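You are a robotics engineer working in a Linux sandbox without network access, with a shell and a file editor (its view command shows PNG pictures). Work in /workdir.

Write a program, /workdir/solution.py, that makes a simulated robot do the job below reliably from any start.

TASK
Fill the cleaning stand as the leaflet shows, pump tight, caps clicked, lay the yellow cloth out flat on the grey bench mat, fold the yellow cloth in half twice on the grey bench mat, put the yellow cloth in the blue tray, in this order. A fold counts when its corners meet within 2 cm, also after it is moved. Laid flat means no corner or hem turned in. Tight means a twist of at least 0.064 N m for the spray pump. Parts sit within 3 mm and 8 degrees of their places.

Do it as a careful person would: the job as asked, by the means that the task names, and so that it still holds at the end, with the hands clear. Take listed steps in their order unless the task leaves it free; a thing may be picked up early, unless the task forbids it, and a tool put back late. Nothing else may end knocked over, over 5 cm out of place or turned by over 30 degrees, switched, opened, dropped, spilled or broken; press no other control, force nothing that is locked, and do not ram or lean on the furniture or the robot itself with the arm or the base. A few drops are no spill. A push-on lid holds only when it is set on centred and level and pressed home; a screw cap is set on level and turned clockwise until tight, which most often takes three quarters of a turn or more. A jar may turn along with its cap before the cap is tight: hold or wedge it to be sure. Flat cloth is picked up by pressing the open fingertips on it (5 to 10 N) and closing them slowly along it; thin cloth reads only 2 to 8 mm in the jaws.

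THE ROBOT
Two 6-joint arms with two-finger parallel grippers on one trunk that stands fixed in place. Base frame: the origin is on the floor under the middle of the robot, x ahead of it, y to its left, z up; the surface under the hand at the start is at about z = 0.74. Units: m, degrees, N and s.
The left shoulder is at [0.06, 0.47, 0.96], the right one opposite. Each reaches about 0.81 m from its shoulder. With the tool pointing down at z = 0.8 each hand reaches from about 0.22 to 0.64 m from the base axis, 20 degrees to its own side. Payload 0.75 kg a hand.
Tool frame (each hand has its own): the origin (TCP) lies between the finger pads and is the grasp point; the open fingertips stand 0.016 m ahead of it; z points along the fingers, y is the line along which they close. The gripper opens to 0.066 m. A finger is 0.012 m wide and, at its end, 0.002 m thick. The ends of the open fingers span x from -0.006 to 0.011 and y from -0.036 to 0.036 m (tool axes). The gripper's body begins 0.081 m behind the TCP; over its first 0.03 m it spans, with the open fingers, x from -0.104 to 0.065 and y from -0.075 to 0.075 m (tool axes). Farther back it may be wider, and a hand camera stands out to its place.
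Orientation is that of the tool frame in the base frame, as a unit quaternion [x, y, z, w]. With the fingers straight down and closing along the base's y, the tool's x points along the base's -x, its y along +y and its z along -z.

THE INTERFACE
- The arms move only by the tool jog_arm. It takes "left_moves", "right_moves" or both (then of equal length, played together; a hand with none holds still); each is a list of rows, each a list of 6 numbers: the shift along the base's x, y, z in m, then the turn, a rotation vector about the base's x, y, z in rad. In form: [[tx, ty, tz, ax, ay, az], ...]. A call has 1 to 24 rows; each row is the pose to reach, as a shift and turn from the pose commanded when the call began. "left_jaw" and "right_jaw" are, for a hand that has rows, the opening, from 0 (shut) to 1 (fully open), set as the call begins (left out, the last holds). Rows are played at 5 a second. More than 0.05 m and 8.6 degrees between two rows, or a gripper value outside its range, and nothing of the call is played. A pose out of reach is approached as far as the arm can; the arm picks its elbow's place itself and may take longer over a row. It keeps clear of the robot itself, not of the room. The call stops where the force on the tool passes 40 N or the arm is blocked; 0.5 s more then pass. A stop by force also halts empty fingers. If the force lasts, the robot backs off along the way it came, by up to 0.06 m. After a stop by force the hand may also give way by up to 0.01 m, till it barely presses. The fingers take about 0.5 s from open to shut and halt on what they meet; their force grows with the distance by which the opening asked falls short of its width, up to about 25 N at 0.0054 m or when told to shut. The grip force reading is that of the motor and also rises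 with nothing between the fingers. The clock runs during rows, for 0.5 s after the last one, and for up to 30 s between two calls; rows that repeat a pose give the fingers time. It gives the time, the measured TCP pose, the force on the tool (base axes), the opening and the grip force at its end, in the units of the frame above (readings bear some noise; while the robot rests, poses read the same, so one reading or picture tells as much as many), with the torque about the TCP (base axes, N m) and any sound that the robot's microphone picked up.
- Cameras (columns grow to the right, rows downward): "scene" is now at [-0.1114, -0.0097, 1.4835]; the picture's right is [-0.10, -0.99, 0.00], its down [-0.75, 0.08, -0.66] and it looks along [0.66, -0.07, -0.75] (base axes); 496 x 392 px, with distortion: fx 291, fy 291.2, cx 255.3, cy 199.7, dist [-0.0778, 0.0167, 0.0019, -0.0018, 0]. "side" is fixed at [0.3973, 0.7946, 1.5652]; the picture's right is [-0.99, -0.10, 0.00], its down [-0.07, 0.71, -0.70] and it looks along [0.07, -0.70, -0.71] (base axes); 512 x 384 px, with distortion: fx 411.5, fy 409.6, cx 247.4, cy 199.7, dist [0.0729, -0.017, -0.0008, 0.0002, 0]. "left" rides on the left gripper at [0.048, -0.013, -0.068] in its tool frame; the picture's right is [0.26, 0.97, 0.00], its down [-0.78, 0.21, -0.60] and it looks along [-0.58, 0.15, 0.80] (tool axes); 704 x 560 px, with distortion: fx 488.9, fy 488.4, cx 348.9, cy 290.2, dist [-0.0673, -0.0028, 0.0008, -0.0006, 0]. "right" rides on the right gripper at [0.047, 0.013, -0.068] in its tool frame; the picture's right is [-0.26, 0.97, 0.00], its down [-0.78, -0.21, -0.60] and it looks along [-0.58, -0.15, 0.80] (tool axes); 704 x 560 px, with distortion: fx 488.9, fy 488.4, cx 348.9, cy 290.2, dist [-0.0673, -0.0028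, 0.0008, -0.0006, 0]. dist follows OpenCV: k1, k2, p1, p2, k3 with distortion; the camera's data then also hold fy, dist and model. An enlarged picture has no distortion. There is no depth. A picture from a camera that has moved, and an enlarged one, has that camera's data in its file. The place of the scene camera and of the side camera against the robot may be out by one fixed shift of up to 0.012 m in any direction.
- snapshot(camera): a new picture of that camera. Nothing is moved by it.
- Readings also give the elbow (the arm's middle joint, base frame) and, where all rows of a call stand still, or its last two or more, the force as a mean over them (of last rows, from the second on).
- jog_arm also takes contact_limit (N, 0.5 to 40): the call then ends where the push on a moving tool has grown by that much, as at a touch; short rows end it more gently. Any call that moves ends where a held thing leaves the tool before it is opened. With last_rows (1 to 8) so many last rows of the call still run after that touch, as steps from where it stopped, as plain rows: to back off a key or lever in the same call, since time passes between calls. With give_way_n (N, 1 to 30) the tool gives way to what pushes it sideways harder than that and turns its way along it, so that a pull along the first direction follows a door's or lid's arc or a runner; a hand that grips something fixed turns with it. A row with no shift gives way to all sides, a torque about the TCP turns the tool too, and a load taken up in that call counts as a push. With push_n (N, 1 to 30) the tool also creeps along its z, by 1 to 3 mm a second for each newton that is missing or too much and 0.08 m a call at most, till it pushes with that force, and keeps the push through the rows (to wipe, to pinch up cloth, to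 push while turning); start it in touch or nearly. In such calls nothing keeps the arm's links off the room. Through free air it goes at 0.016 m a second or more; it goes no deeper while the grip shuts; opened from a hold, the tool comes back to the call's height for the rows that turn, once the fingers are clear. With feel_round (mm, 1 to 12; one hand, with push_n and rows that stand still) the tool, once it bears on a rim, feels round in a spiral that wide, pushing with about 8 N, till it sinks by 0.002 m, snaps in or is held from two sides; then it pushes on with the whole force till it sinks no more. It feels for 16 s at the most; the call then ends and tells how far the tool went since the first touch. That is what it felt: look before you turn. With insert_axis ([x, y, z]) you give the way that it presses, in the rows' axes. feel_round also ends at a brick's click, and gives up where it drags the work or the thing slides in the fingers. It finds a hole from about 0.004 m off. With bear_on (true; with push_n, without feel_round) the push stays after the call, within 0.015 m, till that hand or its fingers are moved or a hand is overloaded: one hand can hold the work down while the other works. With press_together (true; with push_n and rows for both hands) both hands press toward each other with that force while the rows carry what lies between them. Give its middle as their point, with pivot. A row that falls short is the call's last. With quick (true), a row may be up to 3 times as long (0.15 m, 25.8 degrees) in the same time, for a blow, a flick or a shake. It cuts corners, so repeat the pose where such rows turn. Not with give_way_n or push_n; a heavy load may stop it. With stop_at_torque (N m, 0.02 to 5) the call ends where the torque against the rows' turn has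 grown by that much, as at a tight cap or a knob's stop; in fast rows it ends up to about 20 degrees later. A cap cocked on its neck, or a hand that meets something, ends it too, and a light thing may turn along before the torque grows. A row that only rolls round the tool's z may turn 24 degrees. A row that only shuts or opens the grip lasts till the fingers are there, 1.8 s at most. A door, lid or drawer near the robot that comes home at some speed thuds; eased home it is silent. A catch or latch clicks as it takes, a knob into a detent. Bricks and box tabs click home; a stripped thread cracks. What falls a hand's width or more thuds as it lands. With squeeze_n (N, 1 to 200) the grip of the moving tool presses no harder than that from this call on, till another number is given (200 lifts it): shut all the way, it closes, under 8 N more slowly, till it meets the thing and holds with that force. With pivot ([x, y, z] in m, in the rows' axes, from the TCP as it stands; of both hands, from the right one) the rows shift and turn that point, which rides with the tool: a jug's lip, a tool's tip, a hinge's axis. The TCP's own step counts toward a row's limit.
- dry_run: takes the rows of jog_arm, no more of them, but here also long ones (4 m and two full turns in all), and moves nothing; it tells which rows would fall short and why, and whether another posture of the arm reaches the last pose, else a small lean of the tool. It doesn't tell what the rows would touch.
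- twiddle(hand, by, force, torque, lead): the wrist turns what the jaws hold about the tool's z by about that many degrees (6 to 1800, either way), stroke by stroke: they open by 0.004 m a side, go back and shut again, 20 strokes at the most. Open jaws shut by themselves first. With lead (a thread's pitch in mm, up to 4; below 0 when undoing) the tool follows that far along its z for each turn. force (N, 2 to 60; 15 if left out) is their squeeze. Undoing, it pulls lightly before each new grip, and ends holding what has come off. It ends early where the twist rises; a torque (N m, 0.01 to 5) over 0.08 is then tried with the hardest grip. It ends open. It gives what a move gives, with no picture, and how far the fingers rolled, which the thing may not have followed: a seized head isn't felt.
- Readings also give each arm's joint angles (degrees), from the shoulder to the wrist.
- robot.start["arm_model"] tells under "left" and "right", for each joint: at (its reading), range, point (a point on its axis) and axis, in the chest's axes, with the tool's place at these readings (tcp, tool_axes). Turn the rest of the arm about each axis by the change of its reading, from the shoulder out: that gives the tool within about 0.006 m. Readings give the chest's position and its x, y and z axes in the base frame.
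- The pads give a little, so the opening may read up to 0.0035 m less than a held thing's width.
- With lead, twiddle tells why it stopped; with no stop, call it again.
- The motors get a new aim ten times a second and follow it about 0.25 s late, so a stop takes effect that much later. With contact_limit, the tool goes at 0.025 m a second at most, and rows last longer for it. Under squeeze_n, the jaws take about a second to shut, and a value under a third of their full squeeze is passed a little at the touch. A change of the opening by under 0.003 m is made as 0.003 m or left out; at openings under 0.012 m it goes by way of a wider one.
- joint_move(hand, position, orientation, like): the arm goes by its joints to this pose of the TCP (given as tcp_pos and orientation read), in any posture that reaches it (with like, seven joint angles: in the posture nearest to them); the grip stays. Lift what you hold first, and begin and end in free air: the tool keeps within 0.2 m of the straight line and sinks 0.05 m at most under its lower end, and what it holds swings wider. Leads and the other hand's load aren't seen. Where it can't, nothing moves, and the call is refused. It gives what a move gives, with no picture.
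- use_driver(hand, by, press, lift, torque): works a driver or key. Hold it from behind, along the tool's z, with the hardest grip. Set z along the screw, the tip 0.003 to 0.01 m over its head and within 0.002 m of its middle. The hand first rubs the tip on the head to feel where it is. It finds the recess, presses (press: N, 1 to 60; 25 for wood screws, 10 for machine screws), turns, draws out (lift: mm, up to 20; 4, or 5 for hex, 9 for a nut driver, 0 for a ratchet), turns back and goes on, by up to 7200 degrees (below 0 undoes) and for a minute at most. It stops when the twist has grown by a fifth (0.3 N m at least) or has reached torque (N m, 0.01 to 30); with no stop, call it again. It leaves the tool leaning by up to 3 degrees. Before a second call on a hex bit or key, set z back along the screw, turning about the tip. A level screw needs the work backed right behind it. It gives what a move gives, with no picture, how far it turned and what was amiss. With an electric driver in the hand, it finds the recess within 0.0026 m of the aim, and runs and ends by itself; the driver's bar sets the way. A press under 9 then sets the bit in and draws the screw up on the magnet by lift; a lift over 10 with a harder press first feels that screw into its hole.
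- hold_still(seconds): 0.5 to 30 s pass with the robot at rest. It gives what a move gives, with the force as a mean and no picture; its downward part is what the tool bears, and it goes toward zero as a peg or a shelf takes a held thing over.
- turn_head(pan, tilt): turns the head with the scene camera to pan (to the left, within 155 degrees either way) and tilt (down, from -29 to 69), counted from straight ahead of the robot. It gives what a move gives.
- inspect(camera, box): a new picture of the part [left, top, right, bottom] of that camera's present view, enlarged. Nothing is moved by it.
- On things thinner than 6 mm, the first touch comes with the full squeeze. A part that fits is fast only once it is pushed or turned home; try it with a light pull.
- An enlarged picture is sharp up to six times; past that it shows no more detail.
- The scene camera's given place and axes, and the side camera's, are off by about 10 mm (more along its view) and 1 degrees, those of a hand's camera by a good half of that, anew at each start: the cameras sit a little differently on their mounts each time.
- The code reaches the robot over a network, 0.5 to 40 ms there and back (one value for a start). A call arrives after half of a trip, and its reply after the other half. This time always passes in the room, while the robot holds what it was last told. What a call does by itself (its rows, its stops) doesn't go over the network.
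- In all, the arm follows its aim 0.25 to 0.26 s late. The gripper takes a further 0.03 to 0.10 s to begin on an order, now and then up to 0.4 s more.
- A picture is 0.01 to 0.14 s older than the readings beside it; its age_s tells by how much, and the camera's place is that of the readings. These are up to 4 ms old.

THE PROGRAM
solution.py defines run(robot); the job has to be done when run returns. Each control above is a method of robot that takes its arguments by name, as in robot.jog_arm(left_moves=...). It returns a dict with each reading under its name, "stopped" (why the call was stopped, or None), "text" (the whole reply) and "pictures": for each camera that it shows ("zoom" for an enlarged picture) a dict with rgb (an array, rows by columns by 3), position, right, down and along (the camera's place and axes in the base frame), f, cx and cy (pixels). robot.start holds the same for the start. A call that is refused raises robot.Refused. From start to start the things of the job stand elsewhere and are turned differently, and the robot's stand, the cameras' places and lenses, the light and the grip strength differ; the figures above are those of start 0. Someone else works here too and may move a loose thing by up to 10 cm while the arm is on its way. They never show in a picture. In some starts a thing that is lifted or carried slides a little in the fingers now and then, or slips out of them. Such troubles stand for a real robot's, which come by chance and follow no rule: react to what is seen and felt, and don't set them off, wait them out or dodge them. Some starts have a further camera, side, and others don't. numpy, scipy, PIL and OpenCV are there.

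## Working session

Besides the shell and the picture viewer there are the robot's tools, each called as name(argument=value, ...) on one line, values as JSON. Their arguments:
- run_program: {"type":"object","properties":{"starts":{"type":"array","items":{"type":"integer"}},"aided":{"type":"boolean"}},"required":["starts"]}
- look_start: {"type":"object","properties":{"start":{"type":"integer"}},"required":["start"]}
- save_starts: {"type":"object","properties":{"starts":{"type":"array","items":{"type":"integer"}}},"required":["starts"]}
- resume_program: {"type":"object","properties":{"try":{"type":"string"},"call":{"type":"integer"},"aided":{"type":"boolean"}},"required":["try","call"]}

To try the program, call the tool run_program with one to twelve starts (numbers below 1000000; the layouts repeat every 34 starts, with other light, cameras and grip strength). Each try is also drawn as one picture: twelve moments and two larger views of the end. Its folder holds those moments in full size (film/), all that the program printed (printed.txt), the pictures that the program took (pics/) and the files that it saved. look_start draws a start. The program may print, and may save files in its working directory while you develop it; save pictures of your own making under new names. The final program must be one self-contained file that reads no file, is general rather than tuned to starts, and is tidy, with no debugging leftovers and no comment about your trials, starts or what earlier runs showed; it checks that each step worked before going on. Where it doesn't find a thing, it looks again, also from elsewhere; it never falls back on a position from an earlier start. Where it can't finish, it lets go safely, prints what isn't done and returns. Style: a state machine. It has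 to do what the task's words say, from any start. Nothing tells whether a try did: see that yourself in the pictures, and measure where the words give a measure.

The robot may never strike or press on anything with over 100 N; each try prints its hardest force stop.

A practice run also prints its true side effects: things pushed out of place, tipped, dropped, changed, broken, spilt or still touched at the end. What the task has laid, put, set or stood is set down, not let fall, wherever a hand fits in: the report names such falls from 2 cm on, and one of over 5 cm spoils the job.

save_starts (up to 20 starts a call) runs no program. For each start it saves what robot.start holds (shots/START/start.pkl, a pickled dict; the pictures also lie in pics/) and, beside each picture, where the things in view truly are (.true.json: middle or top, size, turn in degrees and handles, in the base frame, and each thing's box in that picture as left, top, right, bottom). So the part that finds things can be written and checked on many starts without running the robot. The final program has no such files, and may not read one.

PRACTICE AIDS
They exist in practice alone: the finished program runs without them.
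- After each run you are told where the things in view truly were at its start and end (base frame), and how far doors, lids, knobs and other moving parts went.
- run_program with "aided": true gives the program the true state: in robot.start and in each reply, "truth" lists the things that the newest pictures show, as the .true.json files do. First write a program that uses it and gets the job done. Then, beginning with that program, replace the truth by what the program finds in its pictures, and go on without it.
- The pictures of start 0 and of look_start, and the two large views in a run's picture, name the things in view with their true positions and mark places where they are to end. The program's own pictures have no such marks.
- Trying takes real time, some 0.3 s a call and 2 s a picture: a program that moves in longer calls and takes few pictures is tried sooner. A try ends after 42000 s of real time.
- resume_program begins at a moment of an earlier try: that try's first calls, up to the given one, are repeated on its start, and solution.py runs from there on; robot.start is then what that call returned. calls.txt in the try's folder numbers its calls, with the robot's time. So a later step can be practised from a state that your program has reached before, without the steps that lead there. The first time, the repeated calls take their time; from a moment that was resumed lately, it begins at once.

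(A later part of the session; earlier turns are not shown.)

```bash
cd /workdir/dev; awk '/STATE tighten/{p=1} p' ../runs/020_start50/notes.txt | grep -v "  < inspect\|  < snap\|STATE choose\|on seat\|STATE recover" | sed 's/stopped in row/row/; s/the commanded pose is now the measured one//' | cut -c1-135 | awk '/TRUE twist/{sub(/.*TRUE twist/,""); gsub(/Tz [-0-9.]* /,""); printf " ||%s\n",$0; next} /twisted/{gsub(/ +/," "); printf "%s",$0; next} {print}' | sed -n 1,95p
```

```text
[132 142s] STATE tighten spray pump
[134 145s]   hover spray pump 0.7733333333333333 [ 0.31  0.67 -0.61]
[135 147s]   at [ 0.65 -0.98  1.8 ]
[136 148s]   width 21.6 22.4
[137 150s] twisted 5 -0.01 [-0.88 -0.32 -3.88] [ 25.8 -10.9 -0.8] 0.0216 || lag 0.56 pump 51.0 bottle -37.0 rel 88.0 z 0.809 0.786 tilt 0 0
[139 152s] twisted 10 0.03 [-1.11 -1.1 -3.98] [ 23.9 -12.9 -0.6] 0.0216 || lag 0.52 pump 10.0 bottle -40.0 rel 50.0 z 0.809 0.786 tilt 1 1
[141 153s] twisted 15 0.02 [ 3.58 -2.63 -3.52] [-27.6 6.2 3.8] 0.0219 || lag 0.59 pump -28.0 bottle -49.0 rel 21.0 z 0.809 0.787 tilt 3 3
[143 155s]   < jog_arm row 5 (left hand): the force on the tool passed its limit at 40 N (the readings are from after the stop);  | sto
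[144 157s]   < jog_arm  | stops so far: 1, the hardest at 40 N
[144 157s] Trouble in tighten: the pump has slipped in the fingers.
[145 158s]   < jog_arm  | stops so far: 1, the hardest at 40 N
[146 161s]   < jog_arm  | stops so far: 1, the hardest at 40 N
[147 162s]   < joint_move  | stops so far: 1, the hardest at 40 N
[148 165s]   < jog_arm  | stops so far: 1, the hardest at 40 N
[151 165s] STATE tighten spray pump
[152 169s]   < jog_arm  | stops so far: 1, the hardest at 40 N
[153 169s]   hover spray pump 0.8543046357615894 [ 0.23  0.39 -0.92]
[154 170s]   < jog_arm  | stops so far: 1, the hardest at 40 N
[154 170s]   at [ 0.46 -0.72  1.73]
[155 172s]   < jog_arm  | stops so far: 1, the hardest at 40 N
[155 172s]   width 21.6 22.4
[156 173s]   < jog_arm row 5 (left hand): the force on the tool passed its limit at 40 N (the readings are from after the stop);  | sto
[157 175s]   < jog_arm  | stops so far: 2, the hardest at 40 N
[157 175s] Trouble in tighten: the pump has slipped in the fingers.
[158 176s]   < jog_arm  | stops so far: 2, the hardest at 40 N
[159 179s]   < jog_arm  | stops so far: 2, the hardest at 40 N
[160 180s]   < joint_move  | stops so far: 2, the hardest at 40 N
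[161 183s]   < jog_arm  | stops so far: 2, the hardest at 40 N
[164 183s] STATE tighten spray pump
[165 187s]   < jog_arm  | stops so far: 2, the hardest at 40 N
[166 187s]   hover spray pump 0.8741721854304636 [ 0.31  0.67 -0.35]
[167 188s]   < jog_arm  | stops so far: 2, the hardest at 40 N
[167 188s]   at [ 0.45 -0.69  2.72]
[168 190s]   < jog_arm  | stops so far: 2, the hardest at 40 N
[168 190s]   width 21.3 22.4
[169 191s]   < jog_arm row 4 (left hand): the force on the tool passed its limit at 40 N (the readings are from after the stop);  | sto
[170 193s]   < jog_arm  | stops so far: 3, the hardest at 40 N
[170 193s] Trouble in tighten: the pump has slipped in the fingers.
[171 195s]   < jog_arm  | stops so far: 3, the hardest at 40 N
[172 197s]   < jog_arm  | stops so far: 3, the hardest at 40 N
[173 198s]   < joint_move  | stops so far: 3, the hardest at 40 N
[174 201s]   < jog_arm  | stops so far: 3, the hardest at 40 N
[177 201s] STATE tighten spray pump
[178 205s]   < jog_arm  | stops so far: 3, the hardest at 40 N
[179 205s]   hover spray pump 0.8344370860927153 [ 0.22  0.61 -0.17]
[180 207s]   < jog_arm  | stops so far: 3, the hardest at 40 N
[180 207s]   at [ 0.75 -0.96  2.78]
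[181 208s]   < jog_arm  | stops so far: 3, the hardest at 40 N
[181 208s]   width 21.3 22.4
[182 210s]   < jog_arm  | stops so far: 3, the hardest at 40 N
[182 210s] twisted 5 0.08 [-4.03 4.43 0.22] [ 25.9 -12.1 -2.5] 0.0216 || lag 0.67 pump -113.0 bottle -66.0 rel -47.0 z 0.814 0.792 tilt 5 5
[184 212s]   < jog_arm  | stops so far: 3, the hardest at 40 N
[184 212s] twisted 10 0.04 [ 1.08 4. -0.7 ] [ 5.4 -4. -5.4] 0.0216 || lag 0.32 pump -153.0 bottle -78.0 rel -75.0 z 0.813 0.791 tilt 5 5
[186 213s]   < jog_arm  | stops so far: 3, the hardest at 40 N
[186 213s] twisted 15 0.04 [ 4.72 1.36 -2.56] [-25.1 7.6 -0.7] 0.0216 || lag 0.49 pump 168.0 bottle -116.0 rel -76.0 z 0.811 0.79 tilt 5 5
[188 215s]   < jog_arm  | stops so far: 3, the hardest at 40 N
[188 215s] twisted 20 0.06 [ 4.76 -2.62 -3.49] [-31.8 9. -0.8] 0.0216 || lag 0.48 pump 128.0 bottle -127.0 rel -105.0 z 0.81 0.789 tilt 4 4
[190 216s]   < jog_arm  | stops so far: 3, the hardest at 40 N
[191 217s]   < jog_arm  | stops so far: 3, the hardest at 40 N
[192 218s]   < jog_arm  | stops so far: 3, the hardest at 40 N
[193 223s]   < jog_arm  | stops so far: 3, the hardest at 40 N
[194 224s]   < jog_arm  | stops so far: 3, the hardest at 40 N
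[194 224s]   at [ 0.91 -1.47  2.56]
[195 225s]   < jog_arm  | stops so far: 3, the hardest at 40 N
[195 225s]   width 21.3 22.4
[196 227s]   < jog_arm row 5 (left hand): the force on the tool passed its limit at 40 N (the readings are from after the stop);  | sto
[197 229s]   < jog_arm  | stops so far: 4, the hardest at 40 N
[197 229s] Trouble in tighten: the pump has slipped in the fingers.
[198 230s]   < jog_arm  | stops so far: 4, the hardest at 40 N
[199 233s]   < jog_arm  | stops so far: 4, the hardest at 40 N
[200 234s]   < joint_move  | stops so far: 4, the hardest at 40 N
[201 237s]   < jog_arm  | stops so far: 4, the hardest at 40 N
[204 237s] STATE tighten spray pump
[205 240s]   < jog_arm  | stops so far: 4, the hardest at 40 N
[206 240s]   hover spray pump 0.8741721854304636 [-0.25  0.11 -0.52]
[207 242s]   < jog_arm  | stops so far: 4, the hardest at 40 N
[207 242s]   at [ 0.74 -0.32  2.96]
[208 244s]   < jog_arm  | stops so far: 4, the hardest at 40 N
[208 244s]   width 21.6 22.4
[209 245s]   < jog_arm row 4 (left hand): the force on the tool passed its limit at 40 N (the readings are from after the stop);  | sto
[210 247s]   < jog_arm  | stops so far: 5, the hardest at 40 N
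[210 247s] Trouble in tighten: the pump has slipped in the fingers.
[211 248s]   < jog_arm  | stops so far: 5, the hardest at 40 N
[212 251s]   < jog_arm  | stops so far: 5, the hardest at 40 N
[213 252s]   < joint_move  | stops so far: 5, the hardest at 40 N
[214 255s]   < jog_arm  | stops so far: 5, the hardest at 40 N
[217 255s] STATE tighten spray pump
[218 258s]   < jog_arm  | stops so far: 5, the hardest at 40 N
[219 258s]   hover spray pump 0.8355263157894737 [ 0.3   0.16 -0.14]
[220 260s]   < jog_arm  | stops so far: 5, the hardest at 40 N
[220 260s]   at [ 0.55 -0.15  2.38]
[221 262s]   < jog_arm  | stops so far: 5, the hardest at 40 N
[221 262s]   width 21.6 22.4
[222 263s]   < jog_arm  | stops so far: 5, the hardest at 40 N
[222 263s] twisted 5 0.04 [-3.83 2.23 -2.44] [ 27.7 -12.4 -4.1] 0.0222 || lag 0.41 pump 86.0 bottle -126.0 rel -148.0 z 0.809 0.788 tilt 4 4
```

```bash
cd /workdir/dev; cat ../parts/p10_kin.py | sed -n 1,66p; cat > t_y.py <<'EOF'
from dv import *
np.set_printoptions(precision=1,suppress=True,linewidth=200)
for nm,ns in (('020_start50',(136,137,139,141,155,156,168,169,181,182,188)),('020_start148',(80,81,83,85,87))):
    R=Run(nm)
    for n in ns:
        q=R.q[n]['left']; J=jacobian('left',q); T=forward('left',q); side=unit(at_height(T.R[:,1],0)); tau=9*side@J[:3]; t2=tau*[0,0,0,1,1,0]
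        e=R.L[n][1]; W=np.r_[e['left_contact_force'],e['left_wrist_torque']]
        print(nm[-3:],n,'side',side[:2],'tau',tau,'wrist only reads',-np.linalg.solve(J.T,t2)[:3],'read',W[:3],'tau read',-J.T@W,'q2',round(q[2]/DEG))
EOF
python3 t_y.py; for s in 66 161 175; do grep -B3 "Trouble in tighten" ../runs/020_start$s/notes.txt | grep -v "stops so far: .*N$\|inspect" | cut -c1-150; done
```

```text
# ---------------------------------------------------------------- the arms' build

SHOULDER = {"left": np.array([0.06, 0.47, 0.96]), "right": np.array([0.06, -0.47, 0.96])}
UPPER_ARM, FOREARM, WRIST_TO_TCP = 0.30585, 0.3, 0.2
ELBOW_CRANK = 11.23 * DEG
JAW_SPAN = 0.066
CAMERA_MOUNT = {
    "left": Pose([0.0476, -0.0126, -0.0685], turn(np.array([-31.15, -23.96, 72.43]) * DEG)),
    "right": Pose([0.0476, 0.0126, -0.0683], turn(np.array([-25.63, -33.39, 100.81]) * DEG)),
}


def chain(hand, q):
    """The elbow, the wrist, the tool's pose and the joints' axes at the joint angles q."""
    waist = rot_z(q[0])
    upper = waist @ rot_y(q[1])
    fore = upper @ rot_y(q[2])
    rolled = fore @ rot_z(q[3])
    tool = rolled @ rot_y(q[4]) @ rot_z(q[5])
    elbow = SHOULDER[hand] + upper[:, 2] * UPPER_ARM
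    wrist = elbow + fore[:, 2] * FOREARM
    axes = np.array([UP, waist[:, 1], waist[:, 1], fore[:, 2], rolled[:, 1], tool[:, 2]])
    return elbow, wrist, Pose(wrist + tool[:, 2] * WRIST_TO_TCP, tool), axes


def forward(hand, q):
    return chain(hand, q)[2]


def jacobian(hand, q):
    elbow, wrist, tool, axes = chain(hand, q)
    pivots = np.array([SHOULDER[hand], SHOULDER[hand], elbow, wrist, wrist, wrist])
    return np.r_[np.cross(axes, tool.p - pivots).T, axes.T]


def inverse(hand, pose):
    """Joint angles for a tool pose, elbow up; the arm is straight where it falls short."""
    to_wrist = pose.p - pose.R[:, 2] * WRIST_TO_TCP - SHOULDER[hand]
    cosine = (to_wrist @ to_wrist - UPPER_ARM ** 2 - FOREARM ** 2) / (2 * UPPER_ARM * FOREARM)
    elbow = np.arccos(min(1.0, max(-1.0, cosine)))
    waist = bearing(to_wrist)
    shoulder = (np.arctan2(np.hypot(*to_wrist[:2]), to_wrist[2])
                - np.arctan2(FOREARM * np.sin(elbow), UPPER_ARM + FOREARM * np.cos(elbow)))
    m = (rot_z(waist) @ rot_y(shoulder + elbow)).T @ pose.R
    return np.array([waist, shoulder, elbow, np.arctan2(m[1, 2], m[0, 2]),
                     np.arccos(min(1.0, max(-1.0, m[2, 2]))), np.arctan2(m[2, 1], -m[2, 0])])


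def readings_of(hand, q):
    """The joint angles as the robot counts them."""
    side = -1 if hand == "left" else 1
    return np.array([side * q[0], q[1] - ELBOW_CRANK, 0, q[2] + ELBOW_CRANK, side * q[3], q[4], side * q[5]]) / DEG


def read_joints(hand, reply):
    """The motors' angles, from the joint readings and the tool pose reading together."""
    a = np.array(reply[hand + "_joint angles"]) * DEG
    side = -1 if hand == "left" else 1
    q = np.array([side * a[0], a[1] + ELBOW_CRANK, a[3] - ELBOW_CRANK, side * a[4], a[5], side * a[6]])
    read = Pose(reply[hand + "_tcp_pos"], Rotation.from_quat(reply[hand + "_orientation"]).as_matrix())
    weights = np.repeat([1 / (0.25 * MM), 1 / (0.06 * DEG)], 3)
    rows = np.r_[jacobian(hand, q) * weights[:, None], np.eye(6) / (0.03 * DEG)]
    misses = np.r_[forward(hand, q).offset_to(read) * weights, np.zeros(6)]
    return q + np.linalg.lstsq(rows, misses, rcond=None)[0]


t50 136 side [-0.8  0.6] tau [1.3 1.1 2.1 0.3 1.8 0. ] wrist only reads [-9.6  4.5 -4.4] read [18.  -8.5  9.3] tau read [ 0.8  7.4  7.1 -0.1  3.6  0. ] q2 30
t50 137 side [-0.4  0.9] tau [3.7 0.8 1.7 1.2 1.3 0. ] wrist only reads [-5.4  2.6 -3.1] read [ 25.8 -10.9  -0.8] tau read [ 0.5  2.7  6.8 -0.2  5.3 -0. ] q2 40
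t50 139 side [0.3 1. ] tau [5.2 0.1 0.2 1.7 0.1 0. ] wrist only reads [-0.4  0.5 -0.3] read [ 23.9 -12.9  -0.6] tau read [1.9 2.6 6.8 0.7 5.  0. ] q2 44
t50 141 side [0.8 0.5] tau [ 4.3 -0.7 -1.5  1.3 -1.1 -0. ] wrist only reads [ 4.7 -1.2  2.6] read [-27.6   6.2   3.8] tau read [ 2.4 -1.  -6.1  0.6 -5.3  0. ] q2 41
t50 155 side [-0.8  0.6] tau [1.2 1.1 2.1 0.3 1.8 0. ] wrist only reads [-9.6  4.4 -4.4] read [-5.   2.2  4.7] tau read [-0.2  2.2  0.2 -0.  -1.   0. ] q2 31
t50 156 side [-0.8  0.7] tau [1.7 1.1 2.1 0.5 1.7 0. ] wrist only reads [-8.8  4.2 -4.2] read [-23.8   9.7  -6.9] tau read [-0.2 -6.6 -7.8  0.5 -4.6  0. ] q2 32
t50 168 side [-0.8  0.6] tau [1.3 1.1 2.1 0.3 1.8 0. ] wrist only reads [-9.4  4.4 -4.3] read [-4.   1.3  3.3] tau read [ 0.2  1.6  0.2 -0.1 -0.6  0. ] q2 31
t50 169 side [-0.8  0.6] tau [ 1.6  1.1  2.1  0.4  1.7 -0. ] wrist only reads [-9.   4.2 -4.3] read [-23.8  11.3  -6.2] tau read [-1.1 -6.4 -7.8  0.1 -4.8 -0. ] q2 32
t50 181 side [-0.8  0.6] tau [1.2 1.1 2.1 0.3 1.8 0. ] wrist only reads [-9.5  4.4 -4.3] read [14.3 -6.8  6.6] tau read [ 0.6  5.4  5.4 -0.1  2.7  0. ] q2 31
t50 182 side [-0.4  0.9] tau [3.7 0.8 1.7 1.2 1.3 0. ] wrist only reads [-5.4  2.6 -3.1] read [ 25.9 -12.1  -2.5] tau read [1.1 1.7 6.4 0.2 5.4 0.1] q2 40
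t50 188 side [ 1.  -0.1] tau [ 1.3 -1.1 -2.1  0.3 -1.8 -0. ] wrist only reads [ 9.8 -2.7  4.3] read [-31.8   9.   -0.8] tau read [ 1.7 -4.2 -8.   0.1 -6.3  0.1] q2 32
148 80 side [-0.6 -0.8] tau [-4.1  0.4  1.1 -1.6  0.7 -0. ] wrist only reads [-2.   1.  -1.7] read [ 9.5 -2.2  0.5] tau read [ 0.   1.5  3.2 -0.2  2.1 -0. ] q2 57
148 81 side [-0.9 -0.3] tau [-2.5  0.9  2.3 -1.1  1.4 -0. ] wrist only reads [-3.9  1.7 -3.4] read [17.8 -5.6 -0.2] tau read [0.6 1.9 5.5 0.  3.5 0.1] q2 61
148 83 side [-0.9  0.3] tau [ 0.5  1.1  2.9 -0.   1.8  0. ] wrist only reads [-4.4  1.9 -4.3] read [20.1 -5.4 -0.1] tau read [ 0.2  2.4  6.7 -0.3  4.1  0.1] q2 67
148 85 side [-0.5  0.9] tau [3.3 0.8 2.2 1.  1.4 0. ] wrist only reads [-2.8  1.5 -3.2] read [20.4 -8.7  0.2] tau read [1.8 2.6 7.3 0.2 4.3 0.1] q2 73
148 87 side [0.2 1. ] tau [4.5 0.1 0.2 1.4 0.2 0. ] wrist only reads [-0.1  0.6 -0.2] read [12.4 -6.2 -0.6] tau read [1.6 1.  4.1 0.5 2.4 0. ] q2 75
[226 240s]   width 21.1 22.4
[227 241s]   < jog_arm stopped in row 5 (left hand): the force on the tool passed its limit at 40 N (the readings are from after the stop); the comman
[228 242s] Trouble in tighten: the pump has slipped in the fingers.
--
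[245 261s]   TRUE twist Tz 0.08 lag 0.31 pump 3.0 bottle 175.0 rel -172.0 z 0.808 0.791 tilt 5 5
[246 263s]   < jog_arm stopped in row 5 (left hand): the held thing left the tool; the commanded pose is now the measured one | stops so far: 1, the h
[247 265s] Trouble in tighten: the pump has slipped in the fingers.
[291 350s]   width 21.6 22.4
[292 352s]   < jog_arm stopped in row 4 (left hand): the force on the tool passed its limit at 40 N (the readings are from after the stop); the comman
[293 353s] Trouble in tighten: the pump has slipped in the fingers.
--
[368 432s]   width 21.6 22.4
[369 433s]   < jog_arm stopped in row 4 (left hand): the force on the tool passed its limit at 40 N (the readings are from after the stop); the comman
[370 434s] Trouble in tighten: the pump has slipped in the fingers.
[155 183s]   TRUE twist Tz 0.13 lag 0.37 pump -2.0 bottle -135.0 rel 133.0 z 0.804 0.787 tilt 4 4
[156 184s]   twisted 8 0.19 [-3.88  8.32 -1.39] [ 1.6  3.6 -1.6] 0.0211
[157 184s]   TRUE twist Tz 0.19 lag 0.63 pump -2.0 bottle -135.0 rel 133.0 z 0.804 0.787 tilt 4 4
[159 187s] Trouble in tighten: the pump has slipped in the fingers.
```

```bash
cd /workdir/dev; cat ../parts/p70_plan.py; cat t_plan.py
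```

```text
# ---------------------------------------------------------------- planning grips and routes

HOVER = Pose([0.018, 0, -0.06], np.eye(3))
PICKING_GAPS, LEAVING_GAPS = (0.02, 0.008), (0.009,)
LEAST_ROOM, GOOD_ROOM = 0.0005, 0.012


def posture_cost(hand, pose):
    """How awkward the arm's posture is, counted like degrees of lean."""
    q = inverse(hand, pose) / DEG
    return abs(q[5]) / 20 + abs(q[3]) / 8 + max(0, 36 - q[2]) * 0.7 + max(0, q[4] - 105)


def pulled_in(hand, pose):
    """The pose, brought toward the shoulder if the arm falls short of it."""
    inward = unit((SHOULDER[hand] - pose.p) * [1, 1, 0])
    for shift in np.arange(0, 0.15, 0.005):
        if inverse(hand, pose.shifted(inward * shift))[2] > 20 * DEG:
            break
    return pose.shifted(inward * shift)


class Stance:
    """A tool pose round a part, with the gap that the open fingers leave, and what it costs."""

    def __init__(self, cost, tool=None, gap=0.0):
        self.cost, self.tool, self.gap = cost, tool, gap


class Transfer:
    """A way to take a part from one pose to another."""

    def __init__(self, cost, hand, grip, pick, place):
        self.cost, self.hand, self.grip, self.pick, self.place = cost + pick.cost + place.cost, hand, grip, pick, place


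def grips_between(name, start, end, mounting):
    """The grips, with their costs, that may serve to take a part from one pose to the other."""
    part, upright = PARTS[name], [abs(pose.R[2, 2]) > 0.7 for pose in (start, end)]
    if all(upright):
        leans = [(abs(lean) * (1 if lean >= 0 else 1.5), lean) for lean in range(-40, 41, 5)]
    elif any(upright):
        leans = [(abs(size - 46) + 12 * (lean > 0), lean) for size in range(38, 71, 8) for lean in (-size, size)]
    else:
        leans = [(abs(size - 90), lean) for size in (66, 90, 110) for lean in (-size, size)]
    grips = []
    for k, (height, ahead) in enumerate(part.grips[:1 if mounting else None]):
        if not all(upright):
            ahead = max(ahead, 0.018 - part.shape.radius_at(height))
        grips += [(cost + 40 * k, Grip(name, lean * DEG, height, ahead)) for cost, lean in leans]
    return sorted(grips, key=lambda pair: pair[0])


class Planner:
    """Finds grips and routes that the arms can reach and that keep clear of the things."""

    def __init__(self, bench):
        self.bench = bench

    def stance(self, hand, grip, pose, gaps, rise, worst=np.inf, base=None):
        """The best stance round the axis of a part at that pose, which has to go up or down by rise there."""
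        if abs(pose.R[2, 2]) > 0.7:
            rolls = [(0, roll) for roll in np.arange(0, 360, 12) * DEG]
        else:
            upward = bearing(pose.R.T @ UP * np.sign(-grip.held.R[2, 0]))
            rolls = [(abs(off) * 0.7, upward + off * DEG) for off in (-30, -15, 0, 15, 30)]
        tools = [(cost, pose * Pose(np.zeros(3), rot_z(roll)) * grip.held.inverse()) for cost, roll in rolls]
        tools = [(cost + posture_cost(hand, tool), tool) for cost, tool in tools if tool.R[2, 2] < -0.3 and all(
            within_reach(hand, near) for near in (tool, tool.shifted(UP * rise), tool * HOVER))]
        best, ignore = Stance(worst), [grip.name, base]
        for (cost, tool), gap in itertools.product(sorted(tools, key=lambda pair: pair[0]), gaps):
            cost += (gaps[0] - gap) / MM
            if cost < best.cost:
                room = GOOD_ROOM
                for near in (tool, tool.toward(tool * HOVER, 0.4), tool * HOVER, tool.shifted(UP * rise)):
                    room = room if room < LEAST_ROOM else min(room, self.bench.arm_room(hand, near, grip.opening(gap), ignore))
                cost += 30 * (1 - room / GOOD_ROOM) + 40 * (room < 0.003)
                if room >= LEAST_ROOM and cost < best.cost:
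                    best = Stance(cost, tool, gap)
        return best

    def transfer(self, name, start, end, rise, worst=np.inf):
        """The best single transfer of a part between two poses, or None; it has a rise where it is mounted."""
        best, base = None, MOUNTS[name][0] if rise and MOUNTS[name][0] in PARTS else None
        for (cost, grip), hand in itertools.product(grips_between(name, start, end, rise > 0), HANDS):
            limit = (best.cost if best else worst) - cost
            if limit > 0:
                place = self.stance(hand, grip, end, LEAVING_GAPS, rise + 0.025, limit, base)
                pick = place.tool and self.stance(hand, grip, start, PICKING_GAPS, 0.03, limit - place.cost)
                if pick and pick.tool:
                    best = Transfer(cost, hand, grip, pick, place)
        return best

    def free_places(self, name):
        """Poses in which a part may rest on a roomy spot that both hands reach, the nearest to the stand first."""
        bench, rest = self.bench, PARTS[name].rests[0 if name != "dust brush" else 1]
        cells = CELLS[::8, ::8][ndimage.binary_erosion(bench.mat & (bench.heap == 0), iterations=10)[::8, ::8]]
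        cells = cells[(bench.room(cells + UP * 0.02, [name]) > 0.055) & (cells[:, 0] > 0.27)]
        far = np.max([length((cells - SHOULDER[hand])[:, :2]) for hand in HANDS], 0)
        spots = cells[np.argsort(far + 0.3 * length(cells - bench.things["stand"].pose.p))]
        return [Pose(spot, rot_z(yaw)) * rest.pose for spot in spots[:40:4] for yaw in rest.yaws[::4]]

    def relay(self, name, start, end, rise):
        """The first of two transfers by way of a free spot on the mat, or None."""
        best = None
        for count, between in enumerate(self.free_places(name)):
            second = self.transfer(name, between, end, rise, best.cost if best else np.inf)
            first = second and self.transfer(name, start, between, 0, best.cost - second.cost if best else np.inf)
            if first:
                first.cost += second.cost
                best = first
            if best and best.cost < 70 + count and count >= 8:
                break
        return best

    def route(self, hand, start, goal, width, load=None, step=0.04):
        """Poses that go up as far as is needed, across, and down to the goal; load is the grip on a part."""
        cargo = load.held.world(load.part.skin) if load else np.zeros((0, 3))
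        ignore, lowest = [load.name] if load else [], np.r_[cargo, finger_skin(width)]

        def room(pose):
            own = self.bench.arm_room(hand, pose, width, ignore)
            return min(own, self.bench.room(pose.world(cargo), ignore).min(), pose.world(cargo)[:, 2].min() - TABLE) if load else own

        at_ends = [min(room(pose), 0.016) - 0.003 for pose in (start, goal)]
        for level in np.arange(0.02, 0.3, 0.02):
            tops = [pulled_in(hand, pose.shifted(UP * max(0, TABLE + level - pose.world(lowest)[:, 2].min())))
                    for pose in (start, goal)]
            if any(room(pose) < least for end, top, least in zip((start, goal), tops, at_ends)
                   for pose in straight(hand, end, top, 0.015)):
                continue
            for way in (straight, by_joints):
                probes = way(hand, *tops, 0.015)
                if all(within_reach(hand, pose, 10 * DEG) for pose in probes) and all(
                        room(pose) > min(0.016, *(least + 0.4 * length(pose.p - end.p) for end, least in zip((start, goal), at_ends)))
                        for pose in probes):
                    legs = [straight(hand, start, tops[0], 0.03), way(hand, *tops, step), straight(hand, tops[1], goal, 0.03)]
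                    return [leg for leg, (a, b) in zip(legs, ((start, tops[0]), tops, (tops[1], goal)))
                            if leg is legs[1] or length(a.p - b.p) > 0.002]
        raise Trouble(f"the {hand} hand finds no clear route")


"""plan the whole stand phase on all layouts, from the true places"""
from dv import *
from tab import truth
import time,sys
np.set_printoptions(precision=0,suppress=True,linewidth=200)
def layout(s):
    T=truth(s); b=Bench(None)
    tr=np.array(T['blue tray']['centre']) if 'blue tray' in T else np.array(T['grey bench mat']['top'])-[0.15,0.31,0]; tr[2]=TABLE
    b.things['stand']=Thing(FIXTURES['stand'][0],Pose(tr+[0.097,0.577,0],rot_z(-np.pi/2))); b.things['tray']=Thing(FIXTURES['tray'][0],Pose(tr,np.eye(3)))
    L=T.get('leaflet',dict(centre=tr+[0.28,0.5,0],yaw=-90)); yaw=(L['yaw']+90)*DEG; R=rot_z(yaw)@rot_y(-70*DEG)
    b.things['leaflet']=Thing(LEAFLET,Pose(at_height(L['centre'],0.8725)-0.048*heading(yaw),R))
    B=T['drilled block']; b.things['block']=Thing(FIXTURES['block'][0],Pose(at_height(B['centre'],TABLE),rot_z(B['yaw']*DEG)))
    b.things['post']=Thing(POST,Pose(at_height(2*np.array(B['centre'])-T['dust brush']['centre'],TABLE),np.eye(3)))
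    for n,P in PARTS.items():
        t=T[n]
        if n=='spray pump':
            p=Pose([0,0,TABLE],rot_z(t['yaw']*DEG))*P.rests[0].pose; p=p.shifted((t['centre']-p.world(UP*0.044))*[1,1,0])
        else: p=Pose(at_height(t['centre'],t['foot_top_z'][0]),np.eye(3))
        b.things[n]=Thing(P.shape,p)
    d=CELLS-tr; b.mat=(d[...,0]>-0.187)&(d[...,1]>-0.13)&(d[...,1]<0.755)
    m=np.zeros(b.mat.shape,np.uint8); C=np.array(T['yellow cloth']['corners']+T['yellow cloth']['own_corners'])
    cv2.fillConvexPoly(m,cv2.convexHull(np.rint((C[:,:2]-CELLS[0,0,:2])/CELL)[:,::-1].astype(np.int32)),1)
    b.heap=np.minimum(0.006*m+ndimage.distance_transform_edt(m)*CELL,0.055); return b,tr
if __name__=='__main__':
  for s in (map(int,sys.argv[1:]) if len(sys.argv)>1 else range(34)):
    b,tr=layout(s); F=Fitter(b); out='%2d %.2f '%(s,tr[1]); t0=time.time(); cur=dict(PARKED)
    for name in MOUNTS:
        out+='| '
        for k in range(3):
            try: t,d=F.plan(name)
            except Trouble as e: out+='FAIL '; d=True; break
            out+='%s%d/%d:%d '%(t.hand[0].upper(),round(angle_between(t.pick.tool.R[:,2],-UP)/DEG),round(angle_between(t.place.tool.R[:,2],-UP)/DEG),t.cost)
            try:
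                F.planner.route(t.hand,cur[t.hand],t.pick.tool*HOVER,t.grip.opening(t.pick.gap))
                F.planner.route(t.hand,t.pick.tool.shifted(UP*0.03),t.place.tool.shifted(UP*(0.025+entry_of(name)*d)),t.grip.width,t.grip)
            except Trouble as e: out+='NOROUTE '
            cur=dict(PARKED); cur[t.hand]=t.place.tool*HOVER
            b.things[name].pose=t.place.tool*t.grip.held
            if d: break
        b.things[name].pose=seat_of(name,b.things[MOUNTS[name][0]])
    print(out,'%.0fs'%(time.time()-t0),flush=True)
```

```bash
cd /workdir/dev; for s in 139 66 175; do echo == $s; grep -A14 "Trouble in mount: the dust brush does not\|swab tube is not in its" ../runs/020_start$s/notes.txt | grep -v "stops so far: .*N$\|inspect\|STATE choose\|steered\|above\|sight \|ranged" | cut -c1-150 | tail -22; done
```

```text
== 139
[473 486s] Trouble in mount: the dust brush does not go into its place.
[473 486s] STATE recover dust brush
[475 488s]   in hand 0.8615384615384616 [ 1.87  0.29 -0.17] 1.4801649328032631
[479 492s] Trouble in recover: the dust brush did not stay where it was put.
[479 492s] STATE recover dust brush
[487 499s]   on seat dust brush 0.3017241379310345 0.33333334
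[487 499s] STATE fetch dust brush
[487 499s] Trouble in fetch: no grip on the dust brush is within reach.
[487 499s] STATE recover dust brush
[490 499s] STATE fetch dust brush
[490 499s] Trouble in fetch: no grip on the dust brush is within reach.
[490 499s] STATE recover dust brush
== 66
[402 417s] Trouble in mount: the dust brush does not go into its place.
[402 417s] STATE recover dust brush
[404 422s]   in hand 0.8823529411764706 [ 1.37  0.26 -0.41] 0.7366688406681278
[408 426s] Trouble in recover: the dust brush did not stay where it was put.
[408 426s] STATE recover dust brush
[416 432s]   on seat dust brush 0.19672131147540983 0.33333334
== 175
[364 378s]   in hand 0.821917808219178 [ 1.64 -0.86 -0.27] 1.4870810409814266
[369 383s] Trouble in recover: the dust brush did not stay where it was put.
[369 383s] STATE recover dust brush
[377 390s]   on seat dust brush 0.1865671641791045 3.77589e-39
[377 390s] STATE fetch dust brush
[379 401s]   hover dust brush 0.9411764705882353 [ 0.51 -1.99 -0.65]
[380 403s]   at [ 0.27 -0.16 -0.96]
[381 404s]   width 12.7 13.4
[385 412s]   in hand 0.9058823529411765 [-0.61 -0.12 -1.47] 0.17662496827281618
[389 416s] STATE fetch dust brush
[389 416s] STATE search dust brush
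--
[454 500s] Trouble in mount: the swab tube is not in its place.
[454 500s] STATE recover swab tube
[462 507s]   on seat swab tube 0.8095238095238095 0.9448877
[462 507s] STATE fetch green cap
[464 512s]   hover green cap 0.9302325581395349 [-0.72  0.24  0.3 ]
[465 513s]   at [ 0.7  -1.22 -0.04]
[466 515s]   width 24.9 25.2
[467 516s] STATE mount green cap
[470 519s]   base 0.7756653992395437
[470 519s]   in hand 0.8673469387755102 [0.03 0.05 0.12] 0.6390279671360761
```

```bash
cd /workdir/dev; python3 - <<'EOF'
from ed import *
cut('p75','    def steer(','    def plan(','')
cut('p75','    def insert(','    def press_home(','''    def insert(self, sight, entry):
        """Lower the load that deep into the seat that sight returns; where it lands on the rim, lift it and look again.

        A part that lands on the rim tips toward the hole and takes the hand along, which shows the way.
        """
        hint, caught = np.zeros(3), max(entry - 0.0075, 0.003)
        self.cell.heard, self.sighted = "", None
        for nudge in NUDGES:
            seat, width = sight(), self.arm.width
            goal = self.tool_for(Pose(seat.p + nudge + hint, np.eye(3)))
            self.check_room(self.load.name, goal, -0.005)
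            self.glide((goal.shifted(UP * (entry + 0.006)), 0.008), (goal.shifted(UP * caught), 0.004))
            off = self.arm.pose.p - goal.p - UP * caught
            note("  caught", off * 1e3)
            hint = unit(at_height(off, 0)) * 1.0 * MM if length(off[:2]) > 2 * MM else hint / 2
            if off[2] < 1.3 * MM and (length(off[:2]) < 2.8 * MM or off[2] < -2 * MM):
                self.glide((goal.shifted(-UP * 0.0015), 0.005))
                note("  in", goal.offset_to(self.arm.pose)[:3] * 1e3, (self.arm.width - width) * 1e3)
                if self.arm.pose.p[2] < goal.p[2] + 0.006 and self.arm.width > width - 0.002:
                    return seat
            self.glide((goal.shifted(UP * (entry + 0.017)), 0.008))
            self.check_hold()
        raise Trouble(f"the {self.load.name} does not go into its place")

''')
sub('p75','NUDGES = np.array([[0, 0, 0]] * 3 + [[1, 1, 0], [-1, -1, 0], [1, -1, 0], [-1, 1, 0]]) * 1.4 * MM',
 'NUDGES = np.array([[0, 0, 0]] * 3 + [[1, 1, 0], [-1, -1, 0], [1, -1, 0], [-1, 1, 0]] * 2) * 1.3 * MM')
cut('p75','''        grip = self.load
        self.carry(tool.shifted(UP * 0.028))''','''        self.let_go(grip.opening(0.012))
        self.bench.things[grip.name] = Thing''','''        def sight():
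            self.refit_load([self.cell.view(self.hand)])
            return place

        grip, block = self.load, self.bench.things.get("block")
        if block and block.distance(place.p[None])[0] < 0:
            self.carry(tool.shifted(UP * 0.045))
            self.insert(sight, block.shape.height - HOLE_FLOOR)
        else:
            self.carry(tool.shifted(UP * 0.028))
            self.glide((self.tool_for(sight()).shifted(-UP * 0.002), 0.007))
''')
sub('p75','''        if self.bench.arm_room(self.hand, tool, self.arm.width, [name] + base) < least:''','''        if self.bench.arm_room(self.hand, tool, self.arm.width, [name] + base) < least:''')
sub('p75','''        """How the wrist has to be led aside for one finger to jam the bottle in its hole."""
        side = unit(at_height(forward(self.hand, aim).R[:, 1], 0))''','''        """How the wrist has to be led aside for one finger to jam the bottle in its hole.

        The push goes against the way that the wrist swings, so that it takes from the joints' friction in the force reading.
        """
        side = -unit(at_height(forward(self.hand, aim).R[:, 1], 0))''')
sub('p75','raise Trouble("the pump has slipped in the fingers")','raise Trouble("the stroke was cut short")')
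sub('p90','seat = fitter.insert()','seat = fitter.insert(fitter.sight_seat, entry_of(name))')
EOF
grep -n "class Slab" -A32 ../parts/p50_shapes.py | grep -n "height\|def distance" -A2 | head -30
cat ../parts/p80_outline.py
```

```text
9:102-        self.radius, self.height = length(self.size[:2]) / 2, self.size[2]
10-103-
11:104-    def distance(self, points):
12:105-        beyond = np.abs(points - UP * self.height / 2) - self.size / 2
13-106-        return length(np.maximum(beyond, 0)) + np.minimum(beyond.max(-1), 0)
14-107-
--
17:110-        ends = (np.array([-1, 1])[:, None, None] * (self.size / 2 - MM) + UP * self.height / 2 - points) / rays
18-111-        return np.maximum(ends.min(0).max(1), 0) < np.minimum(ends.max(0).min(1), 1)
19-112-
--
23:116-            points, tangents = ring([x, y, self.height - self.CHAMFER], radius, self.spacing / 2)
24-117-            lip = (np.cross(tangents, UP) + UP) * self.CHAMFER
25-118-            behind_lip = np.einsum("ij,ij->i", eye - points, np.cross(tangents, lip)) > 0
--
30:123-            for z in (self.height, 0) if (eye - middle) @ out > 0 else (self.height,):
31-124-                curves.append(line(middle - half + UP * z, middle + half + UP * z, self.spacing))
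32-125-        return joined(curves)
# ---------------------------------------------------------------- seeing the cloth

CLOTH_SIDE, LAYER = 0.30, 0.004
HEM_FOOT, LAYER_RISE = 0.002, 0.0058  # the height of the lowest hem's lower edge, and what each layer adds to the top
OUTLINE_STEP = 0.002


def cloth_mask(view):
    """The pixels of the largest yellow patch."""
    redness, blueness, bright = np.moveaxis(tones(view), -1, 0)
    yellow = (blueness < -0.4) & (redness > -0.15) & (redness < 0.1 - 0.22 * blueness) & (bright > -1.8)
    yellow = cv2.morphologyEx(yellow.astype(np.uint8), cv2.MORPH_OPEN, np.ones((3, 3)))
    count, labels, stats, _ = cv2.connectedComponentsWithStats(yellow)
    if count < 2 or stats[1:, cv2.CC_STAT_AREA].max() < 300:
        raise Trouble("the cloth is not in sight")
    return ndimage.binary_fill_holes(labels == 1 + stats[1:, cv2.CC_STAT_AREA].argmax())


class Corner:
    """A corner of the cloth's outline: where it is, the ways along its two edges, and how like a sewn corner it is."""

    def __init__(self, points, shown, index):
        self.index, self.place = index, points[index]
        near, far = (points.take(index + np.array([steps, -steps]), 0, mode="wrap") for steps in (5, 22))
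        self.edges = unit(far - near)
        self.inward = unit(np.cross(UP, self.edges[0] - self.edges[1]))
        tip_angle, angle = angle_between(*(near - self.place)), angle_between(*(far - self.place))
        self.quality = ramp(tip_angle, 140 * DEG, 100 * DEG) * ramp(angle, 135 * DEG, 100 * DEG)
        self.sharpness = ramp(angle, 80 * DEG, 50 * DEG)
        self.quality *= shown.take(index + np.arange(-10, 11), mode="wrap").all()


class Outline:
    """The cloth's outline, anticlockwise, as one picture shows it if the cloth lies so many layers high."""

    def __init__(self, view, layers=1):
        self.view, self.mask = view, cloth_mask(view)
        contours = cv2.findContours(self.mask.astype(np.uint8), cv2.RETR_EXTERNAL, cv2.CHAIN_APPROX_NONE)[0]
        pixels = ndimage.gaussian_filter1d(max(contours, key=len)[:, 0].astype(float), 1.2, 0, mode="wrap")
        foot = view.on_level(pixels, TABLE + HEM_FOOT)
        pixels, foot = (own[::int(np.sign(area_of(foot)))] for own in (pixels, foot))
        slope = (outward_normals(foot, 6) * (foot - view.pose.p)).sum(1) / (view.pose.p[2] - TABLE)
        points = view.on_level(pixels, TABLE + HEM_FOOT + ramp(slope, -0.1, 0.1) * (layers * LAYER_RISE - HEM_FOOT))
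        run = np.r_[0, np.cumsum(length(np.diff(points[:, :2], axis=0)))]
        self.points = np.array([np.interp(np.arange(0, run[-1], OUTLINE_STEP), run, axis) for axis in points.T]).T
        self.shown = view.shows(view.project(self.points), 3)
        self.points[:, 2] = TABLE + layers * LAYER
        self.layers, self.area, self.normals = layers, area_of(self.points), outward_normals(self.points, 3)
        bend = sum(self.bends(steps) for steps in (4, 8, 14)) / 3
        peaks = np.flatnonzero((bend == ndimage.maximum_filter1d(bend, 25, mode="wrap")) & (bend > 35 * DEG))
        self.corners = [Corner(self.points, self.shown, index) for index in peaks]

    def bends(self, steps):
        """How far the outline turns left at each point, taken over so many steps either way."""
        before, after = self.points - np.roll(self.points, steps, 0), np.roll(self.points, -steps, 0) - self.points
        return np.arctan2(np.cross(before, after)[:, 2], (before * after).sum(1))

    def run_between(self, first, second):
        """The length of the outline from one corner on to the other."""
        return (second.index - first.index) % len(self.points) * OUTLINE_STEP

    def quad(self):
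        """The four outermost points: near left, near right, far right, far left."""
        skew = cv2.minAreaRect(self.points[:, :2].astype(np.float32))[2]
        skew = ((skew + 45) % 90 - 45) * DEG
        return np.array([self.points[(self.points @ heading(skew + way * DEG)).argmax()] for way in (135, 225, 315, 45)])

    def hem_offset(self, corner, outward, along, reach, extent):
        """How far outside a corner its outermost hem runs, and how far along that way it first shows; or None."""
        off, run = (self.points - corner) @ outward, (self.points - corner) @ along
        on_hem = self.shown & (self.normals @ outward > 0.85) & (np.abs(off) < reach) & (-reach < run) & (run < extent)
        first = run[on_hem].min(initial=extent)
        on_hem &= run < first + 0.01 + 0.01 * self.layers
        return (np.quantile(off[on_hem], 0.8), max(first, 0)) if on_hem.sum() >= 4 else None

    def height_on_ray(self, eye, point):
        """Where the ray from another eye to a point of the table first meets this picture's cloth, from below; or None."""
        ray = point + np.outer(np.arange(0, 0.07, 0.002), (eye - point) / (eye - point)[2])
        pixels = self.view.project(ray)
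        meets = self.view.pick(self.mask, pixels) & self.view.shows(pixels)
        return ray[meets.argmax()] if meets.any() else None


def corner_near(outlines, place, inward, reach, least_quality=0.15):
    """Where the outlines have a corner that opens that way, within reach of the place; or None."""
    found = [corner.place for outline in outlines for corner in outline.corners
             if corner.quality > least_quality and length(corner.place - place) < reach and corner.inward @ inward > 0.8]
    return np.mean(found, 0) if found else None


def square_corners(outlines, guesses, inwards, reach, extent):
    """Square corners where the outlines show their hems, and how many hems do; hidden corners go along with the others."""
    own = np.eye(len(guesses))
    ties = np.kron(np.r_[0.01 * own, 0.12 * np.diff(own, axis=0)], np.eye(2))
    corners, hems = guesses, []
    for span in (reach, min(reach, 0.012)):
        hems = []
        for k, outline, side in itertools.product(range(len(own)), outlines, (-1, 1)):
            outward, along = rot_z(side * 135 * DEG) @ inwards[k], rot_z(side * 45 * DEG) @ inwards[k]
            hem = outline.hem_offset(corners[k], outward, along, span, extent + span - 0.012)
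            if hem:
                hems.append(np.r_[np.kron(own[k], outward[:2]), hem[0]] / (1 + hem[1] / 0.02))
        rows = np.array([*np.pad(ties, [(0, 0), (0, 1)]), *hems])
        shifts = np.linalg.lstsq(rows[:, :-1], rows[:, -1], rcond=None)[0]
        corners = corners + np.pad(shifts.reshape(-1, 2), [(0, 0), (0, 1)])
    return corners, len(hems)


def sides_of(quad):
    """The lengths of the near, right, far and left side."""
    return length(np.roll(quad, -1, 0) - quad)


def area_of(points):
    """The area inside a closed line; below zero where it runs clockwise."""
    return np.cross(points, np.roll(points, -1, 0))[:, 2].sum() / 2


def outward_normals(points, steps):
    return unit(np.cross(np.roll(points, -steps, 0) - np.roll(points, steps, 0), UP))
```

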